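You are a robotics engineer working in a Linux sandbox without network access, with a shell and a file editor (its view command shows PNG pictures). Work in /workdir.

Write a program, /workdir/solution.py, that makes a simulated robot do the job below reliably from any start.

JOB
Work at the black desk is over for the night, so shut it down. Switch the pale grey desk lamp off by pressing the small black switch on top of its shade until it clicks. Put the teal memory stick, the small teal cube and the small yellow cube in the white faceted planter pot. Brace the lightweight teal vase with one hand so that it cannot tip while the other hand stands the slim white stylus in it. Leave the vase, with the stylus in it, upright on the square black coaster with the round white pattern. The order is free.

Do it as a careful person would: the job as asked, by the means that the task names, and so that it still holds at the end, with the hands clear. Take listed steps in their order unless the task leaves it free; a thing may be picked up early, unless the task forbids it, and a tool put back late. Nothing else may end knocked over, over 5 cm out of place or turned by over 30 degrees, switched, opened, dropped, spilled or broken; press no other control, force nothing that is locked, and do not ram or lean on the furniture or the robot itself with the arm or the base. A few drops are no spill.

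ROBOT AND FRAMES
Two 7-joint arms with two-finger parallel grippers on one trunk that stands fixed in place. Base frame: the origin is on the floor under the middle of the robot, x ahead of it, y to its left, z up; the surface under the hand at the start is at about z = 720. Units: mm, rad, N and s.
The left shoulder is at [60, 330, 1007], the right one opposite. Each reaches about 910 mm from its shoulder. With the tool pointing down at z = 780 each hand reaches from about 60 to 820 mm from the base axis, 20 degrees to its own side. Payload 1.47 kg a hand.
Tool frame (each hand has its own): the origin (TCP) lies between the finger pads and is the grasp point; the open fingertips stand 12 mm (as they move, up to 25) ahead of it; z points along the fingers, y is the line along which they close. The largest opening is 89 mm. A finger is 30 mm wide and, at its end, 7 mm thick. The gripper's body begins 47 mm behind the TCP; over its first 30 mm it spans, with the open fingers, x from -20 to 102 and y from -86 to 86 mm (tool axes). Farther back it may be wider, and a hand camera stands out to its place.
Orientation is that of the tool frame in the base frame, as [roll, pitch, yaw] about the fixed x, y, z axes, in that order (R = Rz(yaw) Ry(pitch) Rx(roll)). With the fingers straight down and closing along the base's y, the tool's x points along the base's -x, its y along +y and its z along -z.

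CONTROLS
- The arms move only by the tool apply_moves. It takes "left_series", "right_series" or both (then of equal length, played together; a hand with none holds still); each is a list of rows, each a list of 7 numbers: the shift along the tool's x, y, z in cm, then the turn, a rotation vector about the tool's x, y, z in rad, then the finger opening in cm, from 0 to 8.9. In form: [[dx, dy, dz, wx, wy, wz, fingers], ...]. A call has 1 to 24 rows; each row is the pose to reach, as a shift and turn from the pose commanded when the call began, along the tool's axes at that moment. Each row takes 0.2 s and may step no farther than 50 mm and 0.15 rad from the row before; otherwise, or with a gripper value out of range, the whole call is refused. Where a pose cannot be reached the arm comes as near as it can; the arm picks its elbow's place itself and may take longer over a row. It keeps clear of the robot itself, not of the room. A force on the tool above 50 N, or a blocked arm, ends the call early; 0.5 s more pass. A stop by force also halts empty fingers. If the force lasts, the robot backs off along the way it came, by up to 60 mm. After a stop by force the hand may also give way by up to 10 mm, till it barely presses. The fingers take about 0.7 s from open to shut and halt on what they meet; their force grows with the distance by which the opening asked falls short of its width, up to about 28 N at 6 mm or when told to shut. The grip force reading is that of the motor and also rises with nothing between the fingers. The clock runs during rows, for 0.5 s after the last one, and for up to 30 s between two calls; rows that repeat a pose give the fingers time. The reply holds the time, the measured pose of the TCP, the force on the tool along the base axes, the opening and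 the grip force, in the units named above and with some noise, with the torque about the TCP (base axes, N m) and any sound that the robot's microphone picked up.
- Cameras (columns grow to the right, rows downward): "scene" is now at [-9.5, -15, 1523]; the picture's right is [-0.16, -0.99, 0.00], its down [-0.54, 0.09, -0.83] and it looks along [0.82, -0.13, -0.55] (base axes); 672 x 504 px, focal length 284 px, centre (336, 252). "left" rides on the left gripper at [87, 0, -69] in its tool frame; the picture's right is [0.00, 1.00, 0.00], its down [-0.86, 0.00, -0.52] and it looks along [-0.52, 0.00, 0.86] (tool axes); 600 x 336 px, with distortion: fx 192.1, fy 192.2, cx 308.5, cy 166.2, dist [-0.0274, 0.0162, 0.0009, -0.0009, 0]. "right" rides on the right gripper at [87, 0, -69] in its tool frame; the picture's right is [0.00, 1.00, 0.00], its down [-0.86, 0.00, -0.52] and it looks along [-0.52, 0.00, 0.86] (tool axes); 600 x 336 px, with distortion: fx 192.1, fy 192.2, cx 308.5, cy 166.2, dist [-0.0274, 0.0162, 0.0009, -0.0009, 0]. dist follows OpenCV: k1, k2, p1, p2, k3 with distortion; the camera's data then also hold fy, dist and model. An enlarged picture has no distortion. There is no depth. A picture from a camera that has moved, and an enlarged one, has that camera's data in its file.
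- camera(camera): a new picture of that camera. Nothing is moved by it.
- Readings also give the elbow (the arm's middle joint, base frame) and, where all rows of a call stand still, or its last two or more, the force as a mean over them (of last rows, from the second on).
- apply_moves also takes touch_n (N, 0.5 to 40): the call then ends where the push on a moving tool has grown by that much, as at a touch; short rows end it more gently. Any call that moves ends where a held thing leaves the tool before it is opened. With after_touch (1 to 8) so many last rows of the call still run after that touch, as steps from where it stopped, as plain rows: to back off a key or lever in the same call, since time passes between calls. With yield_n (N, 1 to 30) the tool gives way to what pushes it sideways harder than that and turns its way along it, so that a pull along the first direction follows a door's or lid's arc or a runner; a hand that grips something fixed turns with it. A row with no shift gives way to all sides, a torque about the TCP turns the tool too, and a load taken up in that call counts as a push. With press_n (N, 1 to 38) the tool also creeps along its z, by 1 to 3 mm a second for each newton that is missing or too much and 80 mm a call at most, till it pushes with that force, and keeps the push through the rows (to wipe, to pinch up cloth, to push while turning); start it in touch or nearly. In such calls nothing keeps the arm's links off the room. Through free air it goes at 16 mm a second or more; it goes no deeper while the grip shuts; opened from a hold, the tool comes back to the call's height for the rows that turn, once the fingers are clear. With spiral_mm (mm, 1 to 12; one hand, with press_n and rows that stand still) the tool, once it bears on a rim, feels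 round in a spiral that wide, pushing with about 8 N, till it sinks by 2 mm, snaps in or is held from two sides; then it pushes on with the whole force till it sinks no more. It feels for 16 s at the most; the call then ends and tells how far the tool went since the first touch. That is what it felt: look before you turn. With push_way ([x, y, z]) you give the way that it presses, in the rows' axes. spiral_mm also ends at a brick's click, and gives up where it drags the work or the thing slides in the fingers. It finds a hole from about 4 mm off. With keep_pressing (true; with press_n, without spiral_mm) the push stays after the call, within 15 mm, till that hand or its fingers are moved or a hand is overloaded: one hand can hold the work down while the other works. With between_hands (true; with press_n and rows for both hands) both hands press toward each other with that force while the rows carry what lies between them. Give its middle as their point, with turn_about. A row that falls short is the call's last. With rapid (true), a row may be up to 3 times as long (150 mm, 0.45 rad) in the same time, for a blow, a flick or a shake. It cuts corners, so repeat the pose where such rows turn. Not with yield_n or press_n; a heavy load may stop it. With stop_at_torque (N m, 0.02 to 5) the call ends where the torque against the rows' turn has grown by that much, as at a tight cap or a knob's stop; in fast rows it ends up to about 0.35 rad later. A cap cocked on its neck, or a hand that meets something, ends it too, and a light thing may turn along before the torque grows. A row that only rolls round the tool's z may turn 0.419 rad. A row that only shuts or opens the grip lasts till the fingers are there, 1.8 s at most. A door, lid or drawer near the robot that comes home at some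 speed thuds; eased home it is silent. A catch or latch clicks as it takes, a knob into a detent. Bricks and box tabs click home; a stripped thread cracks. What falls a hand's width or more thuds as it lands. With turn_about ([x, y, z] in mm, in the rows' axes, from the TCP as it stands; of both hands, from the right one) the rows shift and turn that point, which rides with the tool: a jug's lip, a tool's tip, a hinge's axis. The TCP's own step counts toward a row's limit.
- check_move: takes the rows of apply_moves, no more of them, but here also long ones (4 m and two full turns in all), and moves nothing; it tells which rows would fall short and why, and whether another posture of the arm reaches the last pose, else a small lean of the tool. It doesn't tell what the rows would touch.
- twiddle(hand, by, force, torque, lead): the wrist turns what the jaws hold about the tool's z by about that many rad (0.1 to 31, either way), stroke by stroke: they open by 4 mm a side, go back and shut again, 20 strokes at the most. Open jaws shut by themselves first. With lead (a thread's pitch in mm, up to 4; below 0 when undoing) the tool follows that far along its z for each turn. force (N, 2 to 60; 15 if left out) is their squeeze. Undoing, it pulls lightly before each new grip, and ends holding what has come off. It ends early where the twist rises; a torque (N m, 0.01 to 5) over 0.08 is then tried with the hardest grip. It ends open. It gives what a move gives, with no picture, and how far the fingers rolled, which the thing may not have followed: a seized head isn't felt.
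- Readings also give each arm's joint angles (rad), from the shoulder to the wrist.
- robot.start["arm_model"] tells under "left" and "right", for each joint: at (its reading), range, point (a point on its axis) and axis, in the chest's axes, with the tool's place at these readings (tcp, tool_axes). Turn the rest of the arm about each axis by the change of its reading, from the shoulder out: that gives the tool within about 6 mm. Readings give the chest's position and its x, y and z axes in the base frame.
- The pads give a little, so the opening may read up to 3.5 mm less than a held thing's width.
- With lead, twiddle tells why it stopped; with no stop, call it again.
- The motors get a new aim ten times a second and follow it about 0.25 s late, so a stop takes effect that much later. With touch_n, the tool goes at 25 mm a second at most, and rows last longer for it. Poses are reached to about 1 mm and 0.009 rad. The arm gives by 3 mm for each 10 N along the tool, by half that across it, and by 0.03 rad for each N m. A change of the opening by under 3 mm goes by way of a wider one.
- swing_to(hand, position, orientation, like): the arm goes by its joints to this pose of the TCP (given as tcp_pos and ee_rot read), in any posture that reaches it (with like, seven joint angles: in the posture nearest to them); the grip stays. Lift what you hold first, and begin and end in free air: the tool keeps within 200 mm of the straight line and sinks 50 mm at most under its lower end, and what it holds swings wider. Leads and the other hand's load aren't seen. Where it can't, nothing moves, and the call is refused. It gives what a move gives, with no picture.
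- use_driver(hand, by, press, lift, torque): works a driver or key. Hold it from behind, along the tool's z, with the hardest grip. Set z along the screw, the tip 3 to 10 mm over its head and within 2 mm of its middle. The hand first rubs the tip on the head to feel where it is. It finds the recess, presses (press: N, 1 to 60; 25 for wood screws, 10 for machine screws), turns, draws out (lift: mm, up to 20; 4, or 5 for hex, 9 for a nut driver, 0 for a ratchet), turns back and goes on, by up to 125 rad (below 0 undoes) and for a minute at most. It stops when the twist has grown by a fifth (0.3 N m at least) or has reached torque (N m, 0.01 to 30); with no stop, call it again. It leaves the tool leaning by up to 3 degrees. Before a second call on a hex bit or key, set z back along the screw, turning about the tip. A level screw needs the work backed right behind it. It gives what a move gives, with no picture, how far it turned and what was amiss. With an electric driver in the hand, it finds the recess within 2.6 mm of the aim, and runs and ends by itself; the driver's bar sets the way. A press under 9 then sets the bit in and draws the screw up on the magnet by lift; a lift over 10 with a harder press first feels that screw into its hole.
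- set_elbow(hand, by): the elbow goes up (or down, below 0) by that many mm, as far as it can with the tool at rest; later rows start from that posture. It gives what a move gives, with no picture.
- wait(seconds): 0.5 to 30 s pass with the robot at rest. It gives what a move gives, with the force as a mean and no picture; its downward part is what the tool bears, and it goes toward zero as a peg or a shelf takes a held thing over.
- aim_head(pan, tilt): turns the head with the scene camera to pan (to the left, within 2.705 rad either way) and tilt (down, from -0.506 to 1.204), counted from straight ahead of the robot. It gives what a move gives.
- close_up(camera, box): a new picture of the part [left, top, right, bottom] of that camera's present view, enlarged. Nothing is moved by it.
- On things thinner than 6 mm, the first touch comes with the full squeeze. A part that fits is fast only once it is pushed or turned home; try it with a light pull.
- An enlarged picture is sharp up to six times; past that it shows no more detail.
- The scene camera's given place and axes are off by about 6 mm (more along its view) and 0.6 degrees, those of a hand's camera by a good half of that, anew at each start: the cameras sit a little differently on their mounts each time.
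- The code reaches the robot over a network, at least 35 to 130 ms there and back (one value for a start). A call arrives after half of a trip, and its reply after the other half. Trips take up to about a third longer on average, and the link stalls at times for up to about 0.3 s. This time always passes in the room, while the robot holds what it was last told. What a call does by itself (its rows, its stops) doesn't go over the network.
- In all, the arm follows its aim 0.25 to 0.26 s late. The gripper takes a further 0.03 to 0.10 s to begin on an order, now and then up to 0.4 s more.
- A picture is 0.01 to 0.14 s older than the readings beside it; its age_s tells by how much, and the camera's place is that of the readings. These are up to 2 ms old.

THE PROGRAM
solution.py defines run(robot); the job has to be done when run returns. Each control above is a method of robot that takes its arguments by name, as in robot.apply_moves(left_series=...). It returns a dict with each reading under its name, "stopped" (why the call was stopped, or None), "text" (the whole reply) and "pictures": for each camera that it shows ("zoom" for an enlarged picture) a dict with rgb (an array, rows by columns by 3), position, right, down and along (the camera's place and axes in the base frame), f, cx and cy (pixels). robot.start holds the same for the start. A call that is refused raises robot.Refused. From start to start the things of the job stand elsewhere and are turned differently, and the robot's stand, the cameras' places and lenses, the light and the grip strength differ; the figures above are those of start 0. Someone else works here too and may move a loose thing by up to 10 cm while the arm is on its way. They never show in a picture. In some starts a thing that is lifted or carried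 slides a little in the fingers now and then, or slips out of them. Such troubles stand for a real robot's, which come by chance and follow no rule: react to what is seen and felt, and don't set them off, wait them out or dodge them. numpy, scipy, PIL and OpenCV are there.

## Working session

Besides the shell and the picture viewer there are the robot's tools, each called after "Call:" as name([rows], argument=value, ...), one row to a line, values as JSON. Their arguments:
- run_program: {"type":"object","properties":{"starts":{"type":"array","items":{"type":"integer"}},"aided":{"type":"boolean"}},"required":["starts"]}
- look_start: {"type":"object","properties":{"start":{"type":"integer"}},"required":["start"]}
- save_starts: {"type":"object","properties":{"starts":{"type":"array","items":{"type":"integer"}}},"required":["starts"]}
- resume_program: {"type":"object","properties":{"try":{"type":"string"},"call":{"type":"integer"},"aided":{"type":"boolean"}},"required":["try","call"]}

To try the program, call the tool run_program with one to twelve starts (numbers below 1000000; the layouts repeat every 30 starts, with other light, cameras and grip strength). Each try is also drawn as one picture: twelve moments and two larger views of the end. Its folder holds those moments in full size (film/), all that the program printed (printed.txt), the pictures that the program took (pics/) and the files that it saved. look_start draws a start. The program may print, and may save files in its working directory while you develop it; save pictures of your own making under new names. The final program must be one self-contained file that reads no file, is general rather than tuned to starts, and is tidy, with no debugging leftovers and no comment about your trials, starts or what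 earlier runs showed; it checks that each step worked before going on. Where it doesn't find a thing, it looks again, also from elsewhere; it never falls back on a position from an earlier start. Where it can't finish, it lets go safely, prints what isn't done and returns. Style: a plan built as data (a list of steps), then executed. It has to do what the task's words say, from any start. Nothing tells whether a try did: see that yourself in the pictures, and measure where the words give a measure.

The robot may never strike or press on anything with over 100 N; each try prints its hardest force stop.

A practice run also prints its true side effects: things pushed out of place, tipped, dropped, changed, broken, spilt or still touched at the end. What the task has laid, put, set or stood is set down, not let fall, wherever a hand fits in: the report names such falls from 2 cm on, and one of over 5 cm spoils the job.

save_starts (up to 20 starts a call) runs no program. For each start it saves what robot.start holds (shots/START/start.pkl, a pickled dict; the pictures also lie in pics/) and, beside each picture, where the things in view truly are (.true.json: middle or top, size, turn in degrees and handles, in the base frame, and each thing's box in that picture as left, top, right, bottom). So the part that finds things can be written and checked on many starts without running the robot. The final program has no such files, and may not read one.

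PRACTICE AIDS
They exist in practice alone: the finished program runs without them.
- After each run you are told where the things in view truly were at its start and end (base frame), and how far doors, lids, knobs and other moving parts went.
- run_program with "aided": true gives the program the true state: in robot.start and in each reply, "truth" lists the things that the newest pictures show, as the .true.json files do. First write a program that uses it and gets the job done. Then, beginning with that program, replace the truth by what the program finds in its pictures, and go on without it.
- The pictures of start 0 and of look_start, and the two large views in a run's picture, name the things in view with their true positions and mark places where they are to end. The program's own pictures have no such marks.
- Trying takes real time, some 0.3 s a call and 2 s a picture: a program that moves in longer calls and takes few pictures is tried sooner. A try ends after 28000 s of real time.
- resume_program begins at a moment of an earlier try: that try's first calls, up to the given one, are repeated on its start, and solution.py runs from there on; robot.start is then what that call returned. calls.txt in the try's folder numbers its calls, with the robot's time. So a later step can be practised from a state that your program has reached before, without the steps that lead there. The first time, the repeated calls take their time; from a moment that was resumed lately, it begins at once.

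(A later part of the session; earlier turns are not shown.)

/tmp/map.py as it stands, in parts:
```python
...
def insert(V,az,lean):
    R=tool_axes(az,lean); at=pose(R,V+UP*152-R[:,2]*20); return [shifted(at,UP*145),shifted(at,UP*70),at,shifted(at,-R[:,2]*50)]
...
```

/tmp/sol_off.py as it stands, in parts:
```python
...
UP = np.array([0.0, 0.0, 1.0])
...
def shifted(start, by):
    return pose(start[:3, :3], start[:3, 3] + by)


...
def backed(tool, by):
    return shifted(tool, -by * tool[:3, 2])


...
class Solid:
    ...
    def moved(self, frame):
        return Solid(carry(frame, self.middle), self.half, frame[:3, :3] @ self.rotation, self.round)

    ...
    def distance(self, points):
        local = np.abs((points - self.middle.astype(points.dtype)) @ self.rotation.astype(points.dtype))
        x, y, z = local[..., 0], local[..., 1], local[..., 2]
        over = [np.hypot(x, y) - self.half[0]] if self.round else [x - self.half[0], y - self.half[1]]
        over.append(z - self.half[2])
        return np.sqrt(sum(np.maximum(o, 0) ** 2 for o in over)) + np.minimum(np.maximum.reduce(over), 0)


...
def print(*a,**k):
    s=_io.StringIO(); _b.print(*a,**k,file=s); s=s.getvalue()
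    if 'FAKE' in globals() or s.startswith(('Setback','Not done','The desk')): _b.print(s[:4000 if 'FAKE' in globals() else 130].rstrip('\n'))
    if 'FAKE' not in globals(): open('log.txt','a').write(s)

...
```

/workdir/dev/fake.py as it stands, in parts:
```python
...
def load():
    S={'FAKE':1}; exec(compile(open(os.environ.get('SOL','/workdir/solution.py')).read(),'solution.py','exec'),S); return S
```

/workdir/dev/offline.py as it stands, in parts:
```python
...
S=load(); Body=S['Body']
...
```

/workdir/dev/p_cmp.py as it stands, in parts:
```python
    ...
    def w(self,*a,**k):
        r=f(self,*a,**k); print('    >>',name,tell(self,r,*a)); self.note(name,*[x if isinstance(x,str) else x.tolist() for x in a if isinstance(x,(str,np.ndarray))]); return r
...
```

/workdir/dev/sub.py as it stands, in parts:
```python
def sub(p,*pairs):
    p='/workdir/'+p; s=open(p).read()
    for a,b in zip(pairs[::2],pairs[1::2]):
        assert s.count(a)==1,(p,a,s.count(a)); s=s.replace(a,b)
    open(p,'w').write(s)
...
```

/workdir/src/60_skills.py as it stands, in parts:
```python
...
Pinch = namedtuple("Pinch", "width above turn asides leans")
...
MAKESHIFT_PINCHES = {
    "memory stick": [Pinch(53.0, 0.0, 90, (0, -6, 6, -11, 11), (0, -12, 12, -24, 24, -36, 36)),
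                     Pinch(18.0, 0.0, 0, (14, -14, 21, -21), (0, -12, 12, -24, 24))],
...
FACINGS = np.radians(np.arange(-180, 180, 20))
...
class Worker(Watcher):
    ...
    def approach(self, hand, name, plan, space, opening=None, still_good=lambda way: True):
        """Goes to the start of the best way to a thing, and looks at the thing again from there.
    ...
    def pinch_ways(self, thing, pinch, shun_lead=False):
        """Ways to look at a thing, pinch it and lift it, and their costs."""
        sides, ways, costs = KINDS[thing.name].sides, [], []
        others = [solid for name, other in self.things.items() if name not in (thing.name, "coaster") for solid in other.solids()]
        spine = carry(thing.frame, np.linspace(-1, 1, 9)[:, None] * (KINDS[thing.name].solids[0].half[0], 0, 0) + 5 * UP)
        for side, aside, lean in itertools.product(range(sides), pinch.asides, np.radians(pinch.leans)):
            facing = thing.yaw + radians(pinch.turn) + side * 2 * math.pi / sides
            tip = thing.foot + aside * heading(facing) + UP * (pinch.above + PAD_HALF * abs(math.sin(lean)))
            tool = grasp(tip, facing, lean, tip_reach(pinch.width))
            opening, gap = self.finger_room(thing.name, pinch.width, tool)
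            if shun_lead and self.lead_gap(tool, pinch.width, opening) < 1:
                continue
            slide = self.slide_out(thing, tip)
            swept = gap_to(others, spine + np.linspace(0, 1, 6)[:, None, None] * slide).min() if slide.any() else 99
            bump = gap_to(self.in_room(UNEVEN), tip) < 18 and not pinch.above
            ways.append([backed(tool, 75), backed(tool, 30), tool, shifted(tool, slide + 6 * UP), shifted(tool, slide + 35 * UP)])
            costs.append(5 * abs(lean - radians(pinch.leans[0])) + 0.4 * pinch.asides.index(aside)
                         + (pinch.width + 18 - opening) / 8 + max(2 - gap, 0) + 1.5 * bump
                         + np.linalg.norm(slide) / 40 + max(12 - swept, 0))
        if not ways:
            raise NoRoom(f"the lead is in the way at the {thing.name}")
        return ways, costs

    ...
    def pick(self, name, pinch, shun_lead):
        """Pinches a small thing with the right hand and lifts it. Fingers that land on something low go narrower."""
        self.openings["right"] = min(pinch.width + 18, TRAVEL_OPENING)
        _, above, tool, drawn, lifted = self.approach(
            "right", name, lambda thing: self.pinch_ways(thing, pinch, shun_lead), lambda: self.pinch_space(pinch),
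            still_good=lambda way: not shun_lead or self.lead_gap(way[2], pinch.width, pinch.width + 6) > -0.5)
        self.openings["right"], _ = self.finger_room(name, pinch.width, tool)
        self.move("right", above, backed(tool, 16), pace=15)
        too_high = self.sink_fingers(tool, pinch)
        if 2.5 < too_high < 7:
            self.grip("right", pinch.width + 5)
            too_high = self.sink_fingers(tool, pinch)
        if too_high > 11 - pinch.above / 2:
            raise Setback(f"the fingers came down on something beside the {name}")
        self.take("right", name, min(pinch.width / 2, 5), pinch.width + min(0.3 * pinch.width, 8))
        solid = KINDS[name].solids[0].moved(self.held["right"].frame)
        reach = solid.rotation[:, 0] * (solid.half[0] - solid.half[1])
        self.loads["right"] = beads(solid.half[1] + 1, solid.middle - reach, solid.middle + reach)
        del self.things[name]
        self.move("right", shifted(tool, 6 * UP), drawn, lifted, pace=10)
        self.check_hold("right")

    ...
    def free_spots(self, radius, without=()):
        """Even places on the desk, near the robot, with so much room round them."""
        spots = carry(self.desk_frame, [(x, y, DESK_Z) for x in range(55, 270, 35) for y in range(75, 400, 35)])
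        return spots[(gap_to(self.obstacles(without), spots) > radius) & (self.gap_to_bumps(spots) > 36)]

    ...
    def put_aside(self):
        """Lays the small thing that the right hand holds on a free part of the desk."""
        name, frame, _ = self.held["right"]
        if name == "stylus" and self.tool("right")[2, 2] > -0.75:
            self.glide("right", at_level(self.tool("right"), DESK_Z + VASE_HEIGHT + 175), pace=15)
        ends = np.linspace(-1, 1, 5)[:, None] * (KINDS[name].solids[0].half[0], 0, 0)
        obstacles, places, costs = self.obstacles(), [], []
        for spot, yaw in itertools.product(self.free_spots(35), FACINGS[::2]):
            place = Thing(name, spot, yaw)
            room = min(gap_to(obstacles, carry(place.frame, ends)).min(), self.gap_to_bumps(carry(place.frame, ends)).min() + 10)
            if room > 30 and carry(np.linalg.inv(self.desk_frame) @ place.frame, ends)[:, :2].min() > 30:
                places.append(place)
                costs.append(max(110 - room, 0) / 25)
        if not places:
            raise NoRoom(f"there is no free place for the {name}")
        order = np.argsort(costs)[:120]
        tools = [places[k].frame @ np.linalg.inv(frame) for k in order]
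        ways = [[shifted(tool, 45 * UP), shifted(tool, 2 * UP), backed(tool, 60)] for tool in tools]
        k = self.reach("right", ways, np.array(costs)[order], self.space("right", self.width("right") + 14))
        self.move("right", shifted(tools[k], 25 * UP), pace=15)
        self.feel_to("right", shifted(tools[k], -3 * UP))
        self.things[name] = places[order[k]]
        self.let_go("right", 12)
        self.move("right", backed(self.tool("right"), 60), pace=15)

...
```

```bash
cd /workdir && grep -n "==\|Setback\|done\|shut" /tmp/off17.txt | cut -c1-170 | head -70; cat dev/offline.py; sed -n 1,200p dev/fake.py | grep -n "gap" | head; grep -n "gap -\|GAP" /tmp/off29.txt /tmp/off1.txt /tmp/off7.txt| head
```

```text
3:== switch_lamp_off
18:== park left
19:== park right
23:== stow teal cube
24:== pick teal cube  
39:== stow yellow cube
40:== pick yellow cube  
55:== stow memory stick
56:== pick memory stick  
57:== pick memory stick  
65:== put_aside
66:Setback: the right arm has no room for it.
67:== recover
68:== put_aside
69:Setback: the right arm has no room for it.
70:== recover
71:== put_aside
72:Setback: the right arm has no room for it.
73:== recover
74:== put_aside
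75:Setback: the right arm has no room for it.
76:== stow memory stick
77:== park left
78:== park right
81:== pick memory stick  
82:== pick memory stick  
88:Setback: the right fingers missed the memory stick.
89:== recover
92:== park left
93:== park right
96:== stow memory stick
97:== pick memory stick  
120:Setback: the right fingers missed the memory stick.
121:== recover
124:== park left
125:== park right
128:== stand_stylus
129:== pick stylus  
138:== brace_vase 
146:== lower_stylus [-142.    0.   52.] [-1.  0.  0.]
208:== park left
212:== carry_vase [698.   8. 724.]
234:== park left
235:== park right
239:== stow memory stick
240:== pick memory stick  
260:Setback: the right fingers missed the memory stick.
261:== recover
264:== park left
265:== park right
268:== stow memory stick
269:== pick memory stick  
288:Setback: the right fingers missed the memory stick.
289:== recover
292:== park left
293:== park right
296:== stow memory stick
297:== pick memory stick  
316:Setback: the right fingers missed the memory stick.
317:== recover
320:== park left
321:== park right
324:== stow memory stick
325:== pick memory stick  
346:Setback: the right fingers missed the memory stick.
347:== recover
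350:== park left
351:== park right
354:== stow memory stick
355:== pick memory stick  
import sys,io,os,time,contextlib,traceback; sys.path.insert(0,'/workdir/dev'); os.chdir('/tmp')
from fake import *
S=load(); Body=S['Body']
def one(s,verbose):
    S['RANDOM']=np.random.default_rng(s); f=Fake(s,S); W=[]; init=S['Watcher'].__init__
    def i2(self,r): init(self,r); W.append(self); f.worker=self
    S['Watcher'].__init__=i2; low={}; stage=[{}]
    def hook(h,q):
        w=W[0]; old=w.readings; w.readings={**old,**f.r}
        sp=w.space(h,max(f.r[h+'_opening'],1),without=list(w.things)+['lamp cap','vase']); sp.load=None; soft=sp.soft; sp.soft=[]
        g=sp.gaps(q[None],True)[0][0]; m,r=w.arms[h].balls(q[None],f.r[h+'_opening']); lead=(S['gap_to'](soft,m)-r).min(); w.readings=old
        T=w.arms[h].tool_poses(q[None])[0]; y=(T[:3,3]-80*T[:3,2])@w.desk_frame[:3,1]; run,y0=stage[0].get(h,(0,y)); run=(run+abs(y-y0))*(lead<4); stage[0][h]=(run,y); low['drag']=max(low.get('drag',0),run)
        if g<8: print('   TIGHT',h,round(g),np.round(f.r[h+'_tcp_pos']))
        low['gap']=min(low.get('gap',99),g); low['lead']=min(low.get('lead',99),lead); low['strain']=max(low.get('strain',0),sp.strain(q[None])[0])
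    f.hook=hook; out=io.StringIO(); t=time.time(); res='ok'
    try:
        with contextlib.redirect_stdout(sys.stdout if verbose else out): S['run'](f)
    except Exception as e:
        res=repr(e)+' '+' '.join(x.name for x in traceback.extract_tb(e.__traceback__)[1:] if x.name!='_w')
        if verbose: traceback.print_exc()
    S['Watcher'].__init__=init; o=out.getvalue()
    print(s,res,'sim %.0f cpu %.0f calls %d swings %d'%(f.t,time.time()-t,f.n,f.swings),{k:round(float(v),1) for k,v in low.items()},'short',o.count('FALLS'),[l[14:] for l in o.split('\n') if l.startswith(('== carry','== put_'))][:-1],[l for l in o.split('\n') if l and l[0] not in ' =' and not l.startswith(('desk','cubes','The desk'))],flush=True)
    open(f'/tmp/off{s}.txt','w').write(o)
a=sys.argv[1:]; v='-v' in a
for s in [int(x) for x in a if x!='-v']: one(s,v)
61:            if S['gap_to'](others,P).min()>r+8 and L[:,:2].min()>r*.7 and L[:,0].max()<430 and L[:,1].max()<500:
```

```bash
cd /workdir && sed -n 55,75p /tmp/off17.txt | cut -c1-200; grep -n -B3 -A3 TIGHT /tmp/off29.txt | cut -c1-150 | head -50; grep -n -B2 -A2 TIGHT /tmp/off7.txt | cut -c1-150 | head -30; cat dev/fake.py; cat dev/p_truth.py
```

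```text
== stow memory stick
== pick memory stick  
== pick memory stick  
  [44] t=65.5 (2+0s) apply r9 [440.0, -81.9, 817.3] F=[0.2, 1.5, -0.5] w=40.0 q=[0.4, 0.2, 0.2, 2.3, -0.1, 0.7, -1.1]  
  [45] camera right pic 11
  [46] t=66.8 (0+0s) apply r4 [440.0, -81.9, 758.3] F=[0.2, 1.5, -0.5] w=71.0 q=[0.4, 0.3, 0.2, 2.3, -0.1, 0.5, -1.1]  
  [47] t=68.9 (0+0s) apply r8 [440.0, -81.9, 740.3] F=[0.2, 1.5, -0.5] w=71.0 q=[0.4, 0.4, 0.2, 2.3, -0.1, 0.5, -1.1]  
   TIGHT right -5 [440. -82. 740.]
  [48] t=69.6 (0+0s) apply r1 [440.0, -81.9, 740.3] F=[0.2, 1.5, -0.5] w=53 q=[0.4, 0.4, 0.2, 2.3, -0.1, 0.5, -1.1]  
  [49] t=70.9 (0+0s) apply r4 [440.0, -81.9, 777.3] F=[0.2, 1.5, -0.5] w=53 q=[0.4, 0.3, 0.2, 2.3, -0.1, 0.6, -1.1]  
== put_aside
Setback: the right arm has no room for it.
== recover
== put_aside
Setback: the right arm has no room for it.
== recover
== put_aside
Setback: the right arm has no room for it.
== recover
== put_aside
Setback: the right arm has no room for it.
1-cubes ['teal cube', 'yellow cube']
2-desk [ 201.32233047 -406.19534675    0.        ]
3-== switch_lamp_off
4:   TIGHT right -18 [ 186. -710. 1230.]
5-  [1] t=0.7 (0+0s) apply r1 [185.8, -710.2, 1229.5] F=[-0.8, -0.8, -0.1] w=40.0 q=[-0.9, -0.1, -0.3, 1.4, -0.0, 1.9, 1.9]  
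6:   TIGHT right 3 [ 232. -689. 1255.]
7-  [2] t=5.0 (1+0s) apply r19 [579.2, -531.5, 1443.8] F=[-0.8, -0.8, -0.1] w=40.0 q=[-0.5, -0.1, 0.4, 1.5, -1.2, 1.0, 1.2]  
8-  [3] camera right pic 1
9-  [4] t=7.7 (1+0s) apply r11 [555.2, -623.7, 1437.8] F=[-0.8, -0.8, -0.1] w=40.0 q=[-0.5, -0.2, -0.1, 1.6, 1.0, 0.6, -1.0]  
77-  [60] t=90.7 (0+0s) apply r8 [447.9, 61.9, 743.3] F=[-0.1, -0.2, 0.2] w=27.0 q=[1.4, 0.8, -0.7, 1.9, 0.7, 0.8, -1.3]  
78-  [61] t=91.4 (0+0s) apply r1 [447.9, 61.9, 743.3] F=[-0.1, -0.2, 0.2] w=8 q=[1.4, 0.8, -0.7, 1.9, 0.7, 0.8, -1.3]  
79:   TIGHT right 1 [448.  83. 751.]
80:   TIGHT right -7 [448.  93. 751.]
81:   TIGHT right -7 [448. 102. 751.]
82:   TIGHT right -6 [448. 112. 751.]
83:   TIGHT right -5 [448. 122. 751.]
84:   TIGHT right -4 [448. 131. 751.]
85:   TIGHT right -2 [448. 141. 751.]
86:   TIGHT right 0 [448. 151. 751.]
87:   TIGHT right 2 [448. 160. 751.]
88:   TIGHT right 3 [448. 170. 751.]
89-  [62] t=94.9 (0+0s) apply r15 [447.9, 169.9, 780.3] F=[-0.1, -0.2, 0.2] w=8 q=[1.4, 0.9, -0.7, 1.4, 0.6, 1.0, -1.1]  
90-== put_aside
91-  [63] t=97.8 (2+0s) apply r12 [375.0, -45.0, 788.3] F=[-0.1, -0.2, 0.2] w=8 q=[1.4, 0.2, -0.7, 2.4, 0.3, 0.6, -2.6]  
92-  [64] t=98.7 (0+0s) apply r2 [375.0, -45.0, 768.3] F=[-0.1, -0.2, 0.2] w=8 q=[1.4, 0.3, -0.6, 2.4, 0.4, 0.5, -2.7]  
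93:   TIGHT right -5 [375. -45. 740.]
94-  [65] t=101.6 (0+0s) apply r12 [375.0, -45.0, 740.3] F=[-0.1, -0.2, 0.2] w=8 q=[1.3, 0.4, -0.6, 2.4, 0.5, 0.5, -2.7]  
95:   TIGHT right -5 [375. -45. 740.]
96-  [66] t=102.3 (0+0s) apply r1 [375.0, -45.0, 740.3] F=[-0.1, -0.2, 0.2] w=20.0 q=[1.3, 0.4, -0.6, 2.4, 0.5, 0.5, -2.7]  
97-  [67] t=103.6 (0+0s) apply r4 [375.0, -45.0, 800.3] F=[-0.1, -0.2, 0.2] w=20.0 q=[1.5, 0.2, -0.7, 2.4, 0.2, 0.6, -2.6]  
"A kinematic stand-in for the robot, to try plans offline."
import os,pickle,json,numpy as np,time
from scipy.spatial.transform import Rotation
WID={'test cube':21,'memory stick':17,'stylus':8,'printed vase':83}
class Fake:
    class Refused(Exception): pass
    def __init__(s,start,S,verbose=True):
        s.start=pickle.load(open(f'/workdir/shots/{start%30}/start.pkl','rb')); s.S=S; s.v=verbose
        s.arms={h:S['Arm'](h,s.start) for h in ('left','right')}; s.t=0; s.n=0; s.hold={'left':None,'right':None}; s.hook=None; s.swings=0; s.ax={}; s.rng=np.random.default_rng(start); s.trouble=start>=30; s.moves=2; s.slips=1
        s.T=json.load(open(f'/workdir/shots/{start%30}/pics/000_scene.true.json'))['things']
        for c in ('right','left'):
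            s.T+=[t for t in json.load(open(f'/workdir/shots/{start%30}/pics/000_{c}.true.json'))['things'] if t['name'] not in [u['name'] for u in s.T]]
        s.start['truth']=json.loads(json.dumps(s.T)); s.r=dict(s.start)
    def _set(s,h,q):
        T=s.arms[h].tool_poses(q[None])[0]
        s.r[h+'_joint angles']=list(q); s.r[h+'_tcp_pos']=list(T[:3,3]); s.r[h+'_ee_rot']=list(Rotation.from_matrix(T[:3,:3]).as_euler('xyz'))
        if s.hold[h]:
            for (t,c),a in zip(s.hold[h],s.ax[h]):
                t['centre']=list(T[:3,:3]@c+T[:3,3]); a=T[:3,:3]@a; t['yaw']=np.degrees(np.arctan2(a[1],a[0]))
        if s.hook: s.hook(h,q)
    def _rep(s,**k): s.n+=1; return dict(s.r,stopped=None,text='click' if 0 else '',pictures=k.get('p',{}),time=round(s.t,1),truth=json.loads(json.dumps(s.T)))
    def swing_to(s,hand,position,orientation,like):
        d=np.abs(np.array(like)-s.r[hand+'_joint angles']).max(); s.t+=.6+d*1.2; s.swings+=1
        s._set(hand,np.array(like)); return s._rep()
    def apply_moves(s,**k):
        for h in s.arms:
            rows=k.get(h+'_series')
            if not rows: continue
            q=np.array(s.r[h+'_joint angles']);T0=s.arms[h].tool_poses(q[None])[0]; s.t+=.5+.2*len(rows); prev=np.zeros(6)
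            for row in rows:
                assert np.linalg.norm(np.array(row[:3])-prev[:3])<=5 and (Rotation.from_rotvec(prev[3:]).inv()*Rotation.from_rotvec(row[3:6])).magnitude()<=.15,'row too long'; prev=np.array(row[:6])
                T=T0@s.S['pose'](Rotation.from_rotvec(row[3:6]).as_matrix(),np.array(row[:3])*10)
                q,ok=s.arms[h].solve(q[None],T,8);q=q[0]
                if not ok[0]: print('  FALLS SHORT',h,np.round(T[:3,3]),q.round(2))
                if not s.hold[h]: s.r[h+'_opening']=row[6]*10
                elif row[6]>0: s.hold[h]=None; s.r[h+'_opening']=row[6]*10
                s._set(h,q)
            if rows[-1][6]==0 and not s.hold[h] and len(rows)==1:
                c=[(max(0,np.linalg.norm((T[:3,3]-t['centre'])[:2])-{'stylus':60,'memory stick':15}.get(t['name'],0)),i) for i,t in enumerate(s.T) if t['name'] in WID and abs(T[2,3]-t['centre'][2])<60]
                c=[(abs(d)-20*(s.T[i]['name']=='printed vase'),i) for d,i in c if abs(d)<20]
                if c:
                    t=s.T[min(c)[1]]; ts=[t]+[u for u in s.T if t['name']=='printed vase' and u['name']=='stylus' and u['centre'][2]>770 and h=='right']
                    s.hold[h]=[(u,T[:3,:3].T@(u['centre']-T[:3,3])) for u in ts]; s.r[h+'_opening']=WID[t['name']]
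                    if t['name']=='printed vase': s.r[h+'_opening']=83 if T[2,3]<800 else 68
                    if t['name']=='memory stick' and abs(np.cos(np.radians(t['yaw']))*T[0,1]+np.sin(np.radians(t['yaw']))*T[1,1])>.7: s.r[h+'_opening']=53
                    s.ax[h]=[T[:3,:3].T@[np.cos(np.radians(u['yaw'])),np.sin(np.radians(u['yaw'])),0] for u in ts]
            if s.trouble and len(rows)>8:
                if s.hold[h] and s.slips and s.hold[h][0][0]['name']!='printed vase' and s.rng.random()<.12 and not 'touch_n' in k:
                    t=s.hold[h][0][0]; s.hold[h]=None; s.r[h+'_opening']=0; s.slips-=1; t['centre'][2]=724; s.shove(t,60,'slip'); return dict(s._rep(),stopped='the held thing left the tool')
                near=[t for t in s.T if t['name'] in (*WID,'coaster','printed planter') and 50<np.linalg.norm(T[:3,3]-t['centre'])<150 and s.loose(t)]
                if near and s.moves and s.rng.random()<.25 and not 'touch_n' in k: s.moves-=1; s.shove(near[s.rng.integers(len(near))],100,'move')
        return s._rep()
    def loose(s,t):
        return all(t is not u for h in s.hold.values() for u,_ in h or []) and all(u is t or np.hypot(*np.subtract(u['centre'],t['centre'])[:2])>25 for u in s.T)
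    def shove(s,t,by,what):
        S=s.S; w=s.worker; name={'printed vase':'vase','printed planter':'planter','test cube':'teal cube'}.get(t['name'],t['name']); r={'vase':50,'planter':48,'coaster':60,'stylus':10}.get(name,25)
        others=w.in_room(S['FURNITURE'].values())+[x for u in s.T if u is not t for n in [{'printed vase':'vase','printed planter':'planter','test cube':'teal cube'}.get(u['name'],u['name'])] if n in S['KINDS'] for x in S['Thing'](n,S['at_height'](u['centre'],720),np.radians(u['yaw'])).solids()]
        for _ in range(200):
            c=np.array(t['centre'])+S['heading'](s.rng.uniform(0,7))*s.rng.uniform(.4,1)*by; P=np.array([S['at_height'](c,725)+k*S['heading'](np.radians(t['yaw']))*(name=='stylus') for k in (-83,-40,0,40,83)])
            L=S['carry'](np.linalg.inv(w.desk_frame),P)
            if S['gap_to'](others,P).min()>r+8 and L[:,:2].min()>r*.7 and L[:,0].max()<430 and L[:,1].max()<500:
                print(what,name,np.round(t['centre'][:2]),np.round(c[:2])); t['centre']=list(c); return
    def camera(s,camera): return s._rep(p={camera:s.start['pictures'][camera]})
    def __getattr__(s,n):
        return lambda **k: s._rep()
def load():
    S={'FAKE':1}; exec(compile(open(os.environ.get('SOL','/workdir/solution.py')).read(),'solution.py','exec'),S); return S

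# ---- truth-backed sight (practice only)
import sys as _sys
_TN={'memory stick':'memory stick','printed planter':'planter','printed vase':'vase','stylus':'stylus','coaster':'coaster'}
def _truth(self):
    out={}; cubes=[t for t in self.readings.get('truth',[]) if t['name']=='test cube']
    for t in self.readings.get('truth',[]):
        if t['name'] in _TN: out[_TN[t['name']]]=t
    if not hasattr(self,'_cubes'):
        v=self.head; y=[]
        for t in cubes:
            u,w=v.pixels(t['centre']).astype(int); c=v.rgb[w-5:w+6,u-5:u+6]; y.append((c[...,0]-c[...,1]).mean())
        self._cubes=['teal cube','yellow cube'] if y[0]<y[1] else ['yellow cube','teal cube']; print('cubes',self._cubes)
    if len(cubes)==2: out.update(zip(self._cubes,cubes))
    self._last={**getattr(self,'_last',{}),**out}
    return self._last
def _thing(self,name):
    t=_truth(self)[name]; return Thing(name,at_height(t['centre'],DESK_Z),radians(t['yaw']))
def _glance(self,hand,name):
    self.call('camera',camera=hand); self.note('spot',hand,name)
    for n in ('vase','planter',name):
        if n in self.things and not (self.held['right'] and self.held['right'].name==n): self.things[n]=_thing(self,n)
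    return self.things[name]
def _survey(self,view=None):
    pts=carry(self.desk_frame,np.vstack([WORK_AREA,WORK_AREA+UP*60]))
    self.call('close_up',camera='scene',box=self.head.box(pts)); self.note('survey')
    T=_truth(self); self.things={}
    for n in KINDS:
        if n in T:
            home={'stylus':'vase'}.get(n,'planter')
            if n in PINCHES and apart(T[n]['centre'],T[home]['centre'])<35: self.stowed.add(n); self.offered.add(n)
            else: self.things[n]=_thing(self,n); self.stowed.discard(n); self.offered.discard(n)
def _desk(self):
    T={t['name']:t for t in self.readings['truth']}; _truth(self)
    if 'masking tape roll' in T:
        t=T['masking tape roll']; R=about(UP,radians(t['yaw']+90)); self.desk_frame=pose(R,t['centre']-R@[525,-615,1080])@pose(np.eye(3),[280,-395,0])
    else: self.desk_frame=pose(np.eye(3),[280,-595,0])
    self.move_desk(self.desk_frame); self.lead=self.lead+self.desk_frame[:3,1]*1.5
    print('desk',self.desk_frame[:3,3])
def _sight_switch(self,guess):
    p=carry(self.tool('right'),(87,0,-69)); return [(p,unit(carry(self.desk_frame,SWITCH_PLACE)-p))]
def _glow(self):
    self.call('camera',camera='right'); self.note('glow'); self._g=getattr(self,'_g',1)*0.5; return self._g
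def _seen_in(self,name):
    self.call('camera',camera='right'); self.note('inplanter',name); T=_truth(self); print('    ',T[name],T['planter']['centre']); return apart(T[name]['centre'],T['planter']['centre'])<32
def _seen_vase(self,view):
    self.note('invase'); T=_truth(self); print('    ',T['stylus'],T['vase']); return apart(T['stylus']['centre'],T['vase']['centre'])<20
def _sight_stylus(self,tip,down):
    self.call('camera',camera='left'); self.note('hanging',tip.tolist(),down.tolist()); T=_truth(self)
    c=carry(np.linalg.inv(self.tool('right')),T['stylus']['centre']); c[1]=0
    grip=tip-down*(STYLUS_HALF+PINCHES['stylus'].asides[0]); d=unit(c-grip); t=c+d*STYLUS_HALF
    print('    ',T['stylus'],'tip',tip.round(1),'->',t.round(1))
    return at_height(T['vase']['centre'],DESK_Z+VASE_HEIGHT),t,d
def _slide(self):
    h=self.held['right']; c=carry(np.linalg.inv(self.tool('right')),_truth(self)[h.name]['centre']); m=carry(h.frame,KINDS[h.name].solids[0].middle)
    print('     in hand',c.round(1),'thought',m.round(1),_truth(self)[h.name]['tilt']); return (c-m)[0] if h.name=='memory stick' else 0.0
Watcher.glance=_glance; Watcher.calibrate=lambda *a:None; Watcher.survey=_survey; Watcher.find_desk=_desk; Watcher.sight_switch=_sight_switch; Watcher.align_desk=lambda s,p:None
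Watcher.lamp_glow=_glow; Watcher.seen_in_planter=_seen_in; Watcher.seen_in_vase=_seen_vase; Watcher.sight_stylus=_sight_stylus; Watcher.slide_in_hand=_slide

Watcher.overview=lambda s:None; Watcher.align_head=lambda s,v:setattr(s,"head_aligned",True)
Watcher.scan=lambda self,hand,names:_survey(self)
```

View /workdir/shots/17/pics/000_scene.png

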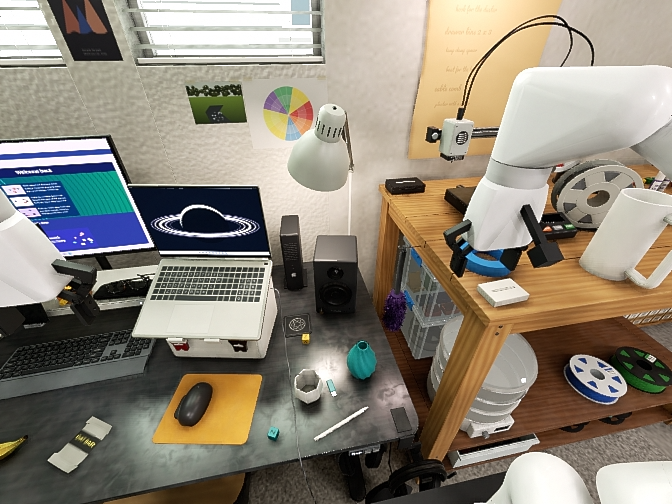

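```bash
cd /workdir && python3 - <<'E'
import sys; sys.path.insert(0,'dev')
from sub import *
sub('src/60_skills.py','Pinch(53.0, 0.0, 90,','Pinch(53.0, 1.0, 90,',
'< 18 and not pinch.above','< 18 and pinch.above < 5',
'''shifted(tool, 2 * UP), backed(tool, 60)] for tool in tools]''','''shifted(tool, 4 * UP), backed(tool, 60)] for tool in tools]''',
'itertools.product(self.free_spots(35), FACINGS[::2])','itertools.product(self.free_spots(20), FACINGS[::2])',
'''            if room > 30 and carry''','''            if room > 15 and carry''',
'''costs.append(max(110 - room, 0) / 25)''','''costs.append(max(110 - room, 0) / 25 + max(35 - room, 0) / 4)''',
'''            ways.append([backed(tool, 75), backed(tool, 30), tool, shifted(tool, slide + 6 * UP), shifted(tool, slide + 35 * UP)])
''','''            ways.append([backed(tool, 75), backed(tool, 30), tool,
                         *(shifted(tool, share * slide + up * UP) for share, up in ((0.3, 6), (0.65, 6), (1, 6), (1, 35)))])
''',
'''        _, above, tool, drawn, lifted = self.approach(''','''        _, above, tool, *way_out = self.approach(''',
'''shifted(tool, 6 * UP), drawn, lifted, pace=10)''','''shifted(tool, 6 * UP), *way_out, pace=10)''')
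sub('dev/offline.py',"""        if g<8: print('   TIGHT',h,round(g),np.round(f.r[h+'_tcp_pos']))""","""        if g<8:
            gg={n:float((so.moved(w.desk_frame).distance(m[0])-r)[6:].min()) for n,so in S['FURNITURE'].items()}; n=min(gg,key=gg.get)
            print('   TIGHT',h,round(g),np.round(f.r[h+'_tcp_pos']),n,round(gg[n]))""")
E
./build.sh dev/p_log.py dev/p_truth.py && cp solution.py /tmp/sol_off.py; ./build.sh dev/p_log.py dev/p_cmp.py; SOL=/tmp/sol_off.py ./off.sh 17 7 1 4 20 10 22 13; grep TIGHT /tmp/off{17,7,1,4,20,10,22,13}.txt | head -60
```

```text
2053 solution.py
2025 solution.py
1 ok sim 201 cpu 46 calls 127 swings 0 {'drag': 0.0, 'gap': 14.5, 'lead': 6.0, 'strain': 0.2} short 0 ['', '[ 390. -270.  720.]'] []
4 ok sim 190 cpu 47 calls 118 swings 0 {'drag': 36.5, 'gap': 3.8, 'lead': -22.7, 'strain': 0.1} short 0 ['[335. -10. 720.]'] ['Setback: the right hand has no room to take the yellow cube.']
7 ok sim 248 cpu 72 calls 166 swings 0 {'drag': 0.0, 'gap': -8.8, 'lead': 3.7, 'strain': 0.3} short 0 ['[370. -10. 720.]', '[634. -33. 724.]', '[335. -10. 720.]', ''] ['Setback: the right hand has no room to take the stylus.', 'Setback: the right hand has no room to take the stylus.', 'Setback: the right hand has no room to take
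10 ok sim 160 cpu 47 calls 106 swings 3 {'drag': 0.0, 'gap': 2.3, 'lead': 24.1, 'strain': 0.2} short 0 [] []
13 ok sim 179 cpu 42 calls 116 swings 0 {'drag': 25.9, 'gap': 5.7, 'lead': -10.3, 'strain': 0.2} short 0 ['[390. -10. 720.]'] []
17 ok sim 183 cpu 36 calls 122 swings 0 {'drag': 17.0, 'gap': 17.6, 'lead': -11.0, 'strain': 0.6} short 0 ['', '[335.  95. 720.]'] []
20 ok sim 202 cpu 50 calls 128 swings 0 {'drag': 23.9, 'gap': 12.1, 'lead': -13.2, 'strain': 0.5} short 0 ['', '[ 390. -270.  720.]'] []
22 ok sim 181 cpu 49 calls 115 swings 1 {'drag': 14.8, 'gap': 16.9, 'lead': -6.0, 'strain': 0.5} short 0 ['[ 285. -300.  720.]'] []
/tmp/off7.txt:   TIGHT right 6 [447. 177. 783.] laptop 6
/tmp/off7.txt:   TIGHT right 1 [447. 177. 798.] laptop 1
/tmp/off7.txt:   TIGHT right -2 [447. 177. 812.] laptop -2
/tmp/off7.txt:   TIGHT right -5 [447. 177. 827.] laptop -5
/tmp/off7.txt:   TIGHT right -9 [447. 177. 841.] laptop -9
/tmp/off7.txt:   TIGHT right -9 [447. 177. 856.] laptop -9
/tmp/off7.txt:   TIGHT right -4 [447. 177. 870.] laptop -4
/tmp/off7.txt:   TIGHT right 2 [447. 177. 885.] laptop 2
/tmp/off4.txt:   TIGHT right 7 [593.  30. 817.] laptop 7
/tmp/off4.txt:   TIGHT right 7 [594.  33. 802.] laptop 7
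/tmp/off4.txt:   TIGHT right 4 [597.  42. 793.] laptop 4
/tmp/off10.txt:   TIGHT right 7 [ 535. -301.  867.] bench 7
/tmp/off10.txt:   TIGHT right 3 [ 524. -305.  869.] bench 3
/tmp/off10.txt:   TIGHT right 2 [ 514. -308.  872.] bench 2
/tmp/off10.txt:   TIGHT right 4 [ 509. -312.  910.] bench 4
/tmp/off10.txt:   TIGHT right 7 [ 504. -312.  942.] bench 15
/tmp/off13.txt:   TIGHT right 6 [681.  -0. 851.] laptop 6
/tmp/off13.txt:   TIGHT right 8 [671.  -0. 847.] laptop 8
/tmp/off13.txt:   TIGHT right 8 [667.  -0. 800.] laptop 8
/tmp/off13.txt:   TIGHT right 8 [668.  -0. 797.] laptop 8
/tmp/off13.txt:   TIGHT right 8 [667.  -0. 799.] laptop 8
/tmp/off13.txt:   TIGHT right 6 [681.  -0. 851.] laptop 6
/tmp/off13.txt:   TIGHT right 6 [681.   0. 851.] laptop 6
/tmp/off13.txt:   TIGHT right 8 [671.   0. 847.] laptop 8
/tmp/off13.txt:   TIGHT right 8 [667.   0. 800.] laptop 8
/tmp/off13.txt:   TIGHT right 8 [668.  -0. 797.] laptop 8
/tmp/off13.txt:   TIGHT right 8 [667.   0. 799.] laptop 8
/tmp/off13.txt:   TIGHT right 6 [681.  -0. 851.] laptop 6
/tmp/off13.txt:   TIGHT right 7 [675.  -0. 849.] laptop 7
/tmp/off13.txt:   TIGHT right 7 [675.   0. 849.] laptop 7
```

```bash
cd /workdir && grep "==\|Setb" /tmp/off7.txt | cut -c1-120 | sed -n 8,70p | tr '\n' ';'; echo; grep -B6 -A3 "TIGHT" /tmp/off7.txt | cut -c1-150|head -30; head -2 /tmp/off7.txt; python3 -c "
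import json
for t in json.load(open('shots/7/pics/000_scene.true.json'))['things']: print(t['name'],t['centre'],t.get('yaw'))" | head -8; cat dev/why.py | head -40
```

```text
== stow memory stick;== pick memory stick  ;== stand_stylus;== carry_vase [370. -10. 720.];== pick stylus  ;== pick stylus  ;== pick stylus  ;== pick stylus  ;Setback: the right hand has no room to take the stylus.;== recover;== park left;== park right;== stand_stylus;== pick stylus  ;== pick stylus  ;== pick stylus  ;== pick stylus  ;Setback: the right hand has no room to take the stylus.;== recover;== park left;== park right;== stand_stylus;== pick stylus  ;== pick stylus  ;== pick stylus  ;== pick stylus  ;Setback: the right hand has no room to take the stylus.;== recover;== park left;== park right;== carry_vase [634. -33. 724.];== park left;== park right;== stand_stylus;== carry_vase [335. -10. 720.];== pick stylus  ;== pick stylus  ;== put_aside;== pick stylus  ;== brace_vase ;== lower_stylus [-142.    0.   52.] [-1.  0.  0.];== park left;== carry_vase [634. -33. 724.];== park left;== park right;
== pick stylus  
  [110] t=160.8 (2+0s) apply r6 [451.1, 16.1, 801.5] F=[-0.1, -0.2, 0.2] w=27.0 q=[0.8, 0.9, -0.6, 1.9, -1.5, -1.2, 0.7]  
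  [111] camera right pic 18
  [112] t=162.1 (0+0s) apply r4 [448.2, 57.7, 759.8] F=[-0.1, -0.2, 0.2] w=27.0 q=[0.8, 1.0, -0.6, 1.8, -1.5, -1.1, 0.7]  
  [113] t=164.0 (0+0s) apply r7 [447.4, 69.0, 746.5] F=[-0.1, -0.2, 0.2] w=27.0 q=[0.8, 1.0, -0.5, 1.8, -1.4, -1.1, 0.7]  
  [114] t=164.7 (0+0s) apply r1 [447.4, 69.0, 746.5] F=[-0.1, -0.2, 0.2] w=8 q=[0.8, 1.0, -0.5, 1.8, -1.4, -1.1, 0.7]  
   TIGHT right 6 [447. 177. 783.] laptop 6
  [115] t=168.2 (0+0s) apply r15 [447.4, 177.0, 783.5] F=[-0.1, -0.2, 0.2] w=8 q=[0.9, 1.1, -0.5, 1.4, -1.5, -1.0, 1.1]  
== put_aside
   TIGHT right 1 [447. 177. 798.] laptop 1
   TIGHT right -2 [447. 177. 812.] laptop -2
   TIGHT right -5 [447. 177. 827.] laptop -5
   TIGHT right -9 [447. 177. 841.] laptop -9
   TIGHT right -9 [447. 177. 856.] laptop -9
   TIGHT right -4 [447. 177. 870.] laptop -4
   TIGHT right 2 [447. 177. 885.] laptop 2
  [116] t=171.9 (0+0s) apply r16 [447.4, 177.0, 1015.0] F=[-0.1, -0.2, 0.2] w=8 q=[1.0, 0.8, -0.7, 1.0, -1.8, -1.3, 1.7]  
  [117] t=175.0 (6+0s) apply r13 [355.9, 214.2, 853.8] F=[-0.1, -0.2, 0.2] w=8 q=[1.8, 0.5, -0.7, 2.0, -1.0, 0.4, 2.1]  
  [118] t=176.5 (0+0s) apply r5 [439.9, 82.3, 791.5] F=[-0.1, -0.2, 0.2] w=8 q=[1.6, 0.6, -0.6, 2.0, -0.7, 0.6, 2.1]  
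cubes ['teal cube', 'yellow cube']
desk [ 280. -295.    0.]
memory stick [348.0, -22.0, 724.0] -22.0
printed planter [489.0, -149.0, 752.0] -162.0
test cube [355.0, -93.0, 731.0] -28.0
test cube [293.0, 71.0, 731.0] -56.0
printed vase [392.0, -244.0, 780.0] -124.0
stylus [450.0, 32.0, 724.0] 94.0
coaster [634.0, -33.0, 722.0] 170.0
nozzle box [398.0, -475.0, 1074.0] -86.0
"Runs a layout offline till its first Setback and tells what limited the last rank() calls."
import sys,io,os,contextlib,traceback,collections; sys.path.insert(0,'/workdir/dev'); os.chdir('/tmp')
from fake import *
S=load(); globals().update({k:v for k,v in S.items() if not k.startswith('_')})
def explain(w,sp,q,on_desk=True):
    m,r=sp.arm.balls(q[None],sp.opening,sp.load); m=m[0]
    link=np.concatenate([sp.arm.link_of,np.full(len(HAND_BALLS),7),np.full(len(r)-len(sp.arm.link_of)-len(HAND_BALLS),8)])
    named=[('trunk',s) for s in TRUNK]+list(zip(FURNITURE,w.in_room(FURNITURE.values())))+[(n,s) for n,t in w.things.items() for s in t.solids()]
    out=[]
    for s in sp.solids:
        n=[n for n,t in named if np.allclose(t.middle,s.middle)]; g=s.distance(m)-r; g[link<2]=999; out.append((g.min(),n[0] if n else '?',link[g.argmin()]))
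    g=sp.desk.distance(m)-r; g[link<2]=999; g[(link==8)&(g>-4)]=99; out.append((g.min(),'desk',link[g.argmin()]))
    l=np.minimum(link,7)
    for near,far in ((l<=2,l>=5),((l==3)|(l==4),l==7)): out.append((ball_gaps(m[None][:,near],r[near],m[None][:,far],r[far])[0],'self',-1))
    out.append((ball_gaps(m[None][:,l>1],r[l>1],*sp.other_balls)[0],'other',-1))
    g,n,k=min(out); return round(float(g)),n,int(k)
def go(s):
    S['RANDOM']=np.random.default_rng(s); f=Fake(s,S); calls=[]; rank=Space.rank; W=[]; init=Watcher.__init__
    def i2(self,r): init(self,r); W.append(self); f.worker=self
    Watcher.__init__=i2
    def r2(self,now,ways,*a,**k):
        o=rank(self,now,ways,*a,**k); calls.append((W[0],'left' if self.arm is W[0].arms['left'] else 'right',self,np.array(ways),o)); return o
    Space.rank=r2; rec=getattr(Worker,'recover',None)
    def stop(self,*a):
        if 'Setback' in out.getvalue(): raise KeyError('stop')
    Worker.recover=stop; out=io.StringIO()
    try:
        with contextlib.redirect_stdout(out): S['run'](f)
        print(s,'ok')
    except Exception as e: print(s,repr(e),[l for l in out.getvalue().split('\n') if l and l[0] not in ' ='][2:])
    Space.rank=rank; Watcher.__init__=init; Worker.recover=rec
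    return calls
def tell(c,top=6):
    w,hand,sp,ways,o=c; arm=sp.arm
    print(' ',hand,'ways',ways.shape,'options',len(o),'now',w.joints(hand).round(1),w.tool(hand)[:3,3].round(),'gap now',explain(w,w.space(hand),w.joints(hand),False))
    for x in o[:top]: print('    opt',round(x.cost,1),x.index,x.postures[0].round(1),x.postures[-1].round(1),ways[x.index,0,:3,3].round(),'free',explain(w,w.space(hand),x.postures[0],False))
    if o: return
    idx=np.repeat(np.arange(len(ways)),30); q,ok=arm.solve(np.random.uniform(arm.low,arm.high,(len(idx),7))*.7,ways[idx,0],30); idx,q=idx[ok],q[ok]; Q=[q]; good=np.ones(len(q),bool)
    for k in range(1,ways.shape[1]): a,ok=arm.solve(Q[-1],ways[idx,k],6); good&=ok; Q.append(a)
    G=np.array([sp.clearance(q,True) for q in Q]); g=np.where(good,G.min(0),-999); seen=set()
```

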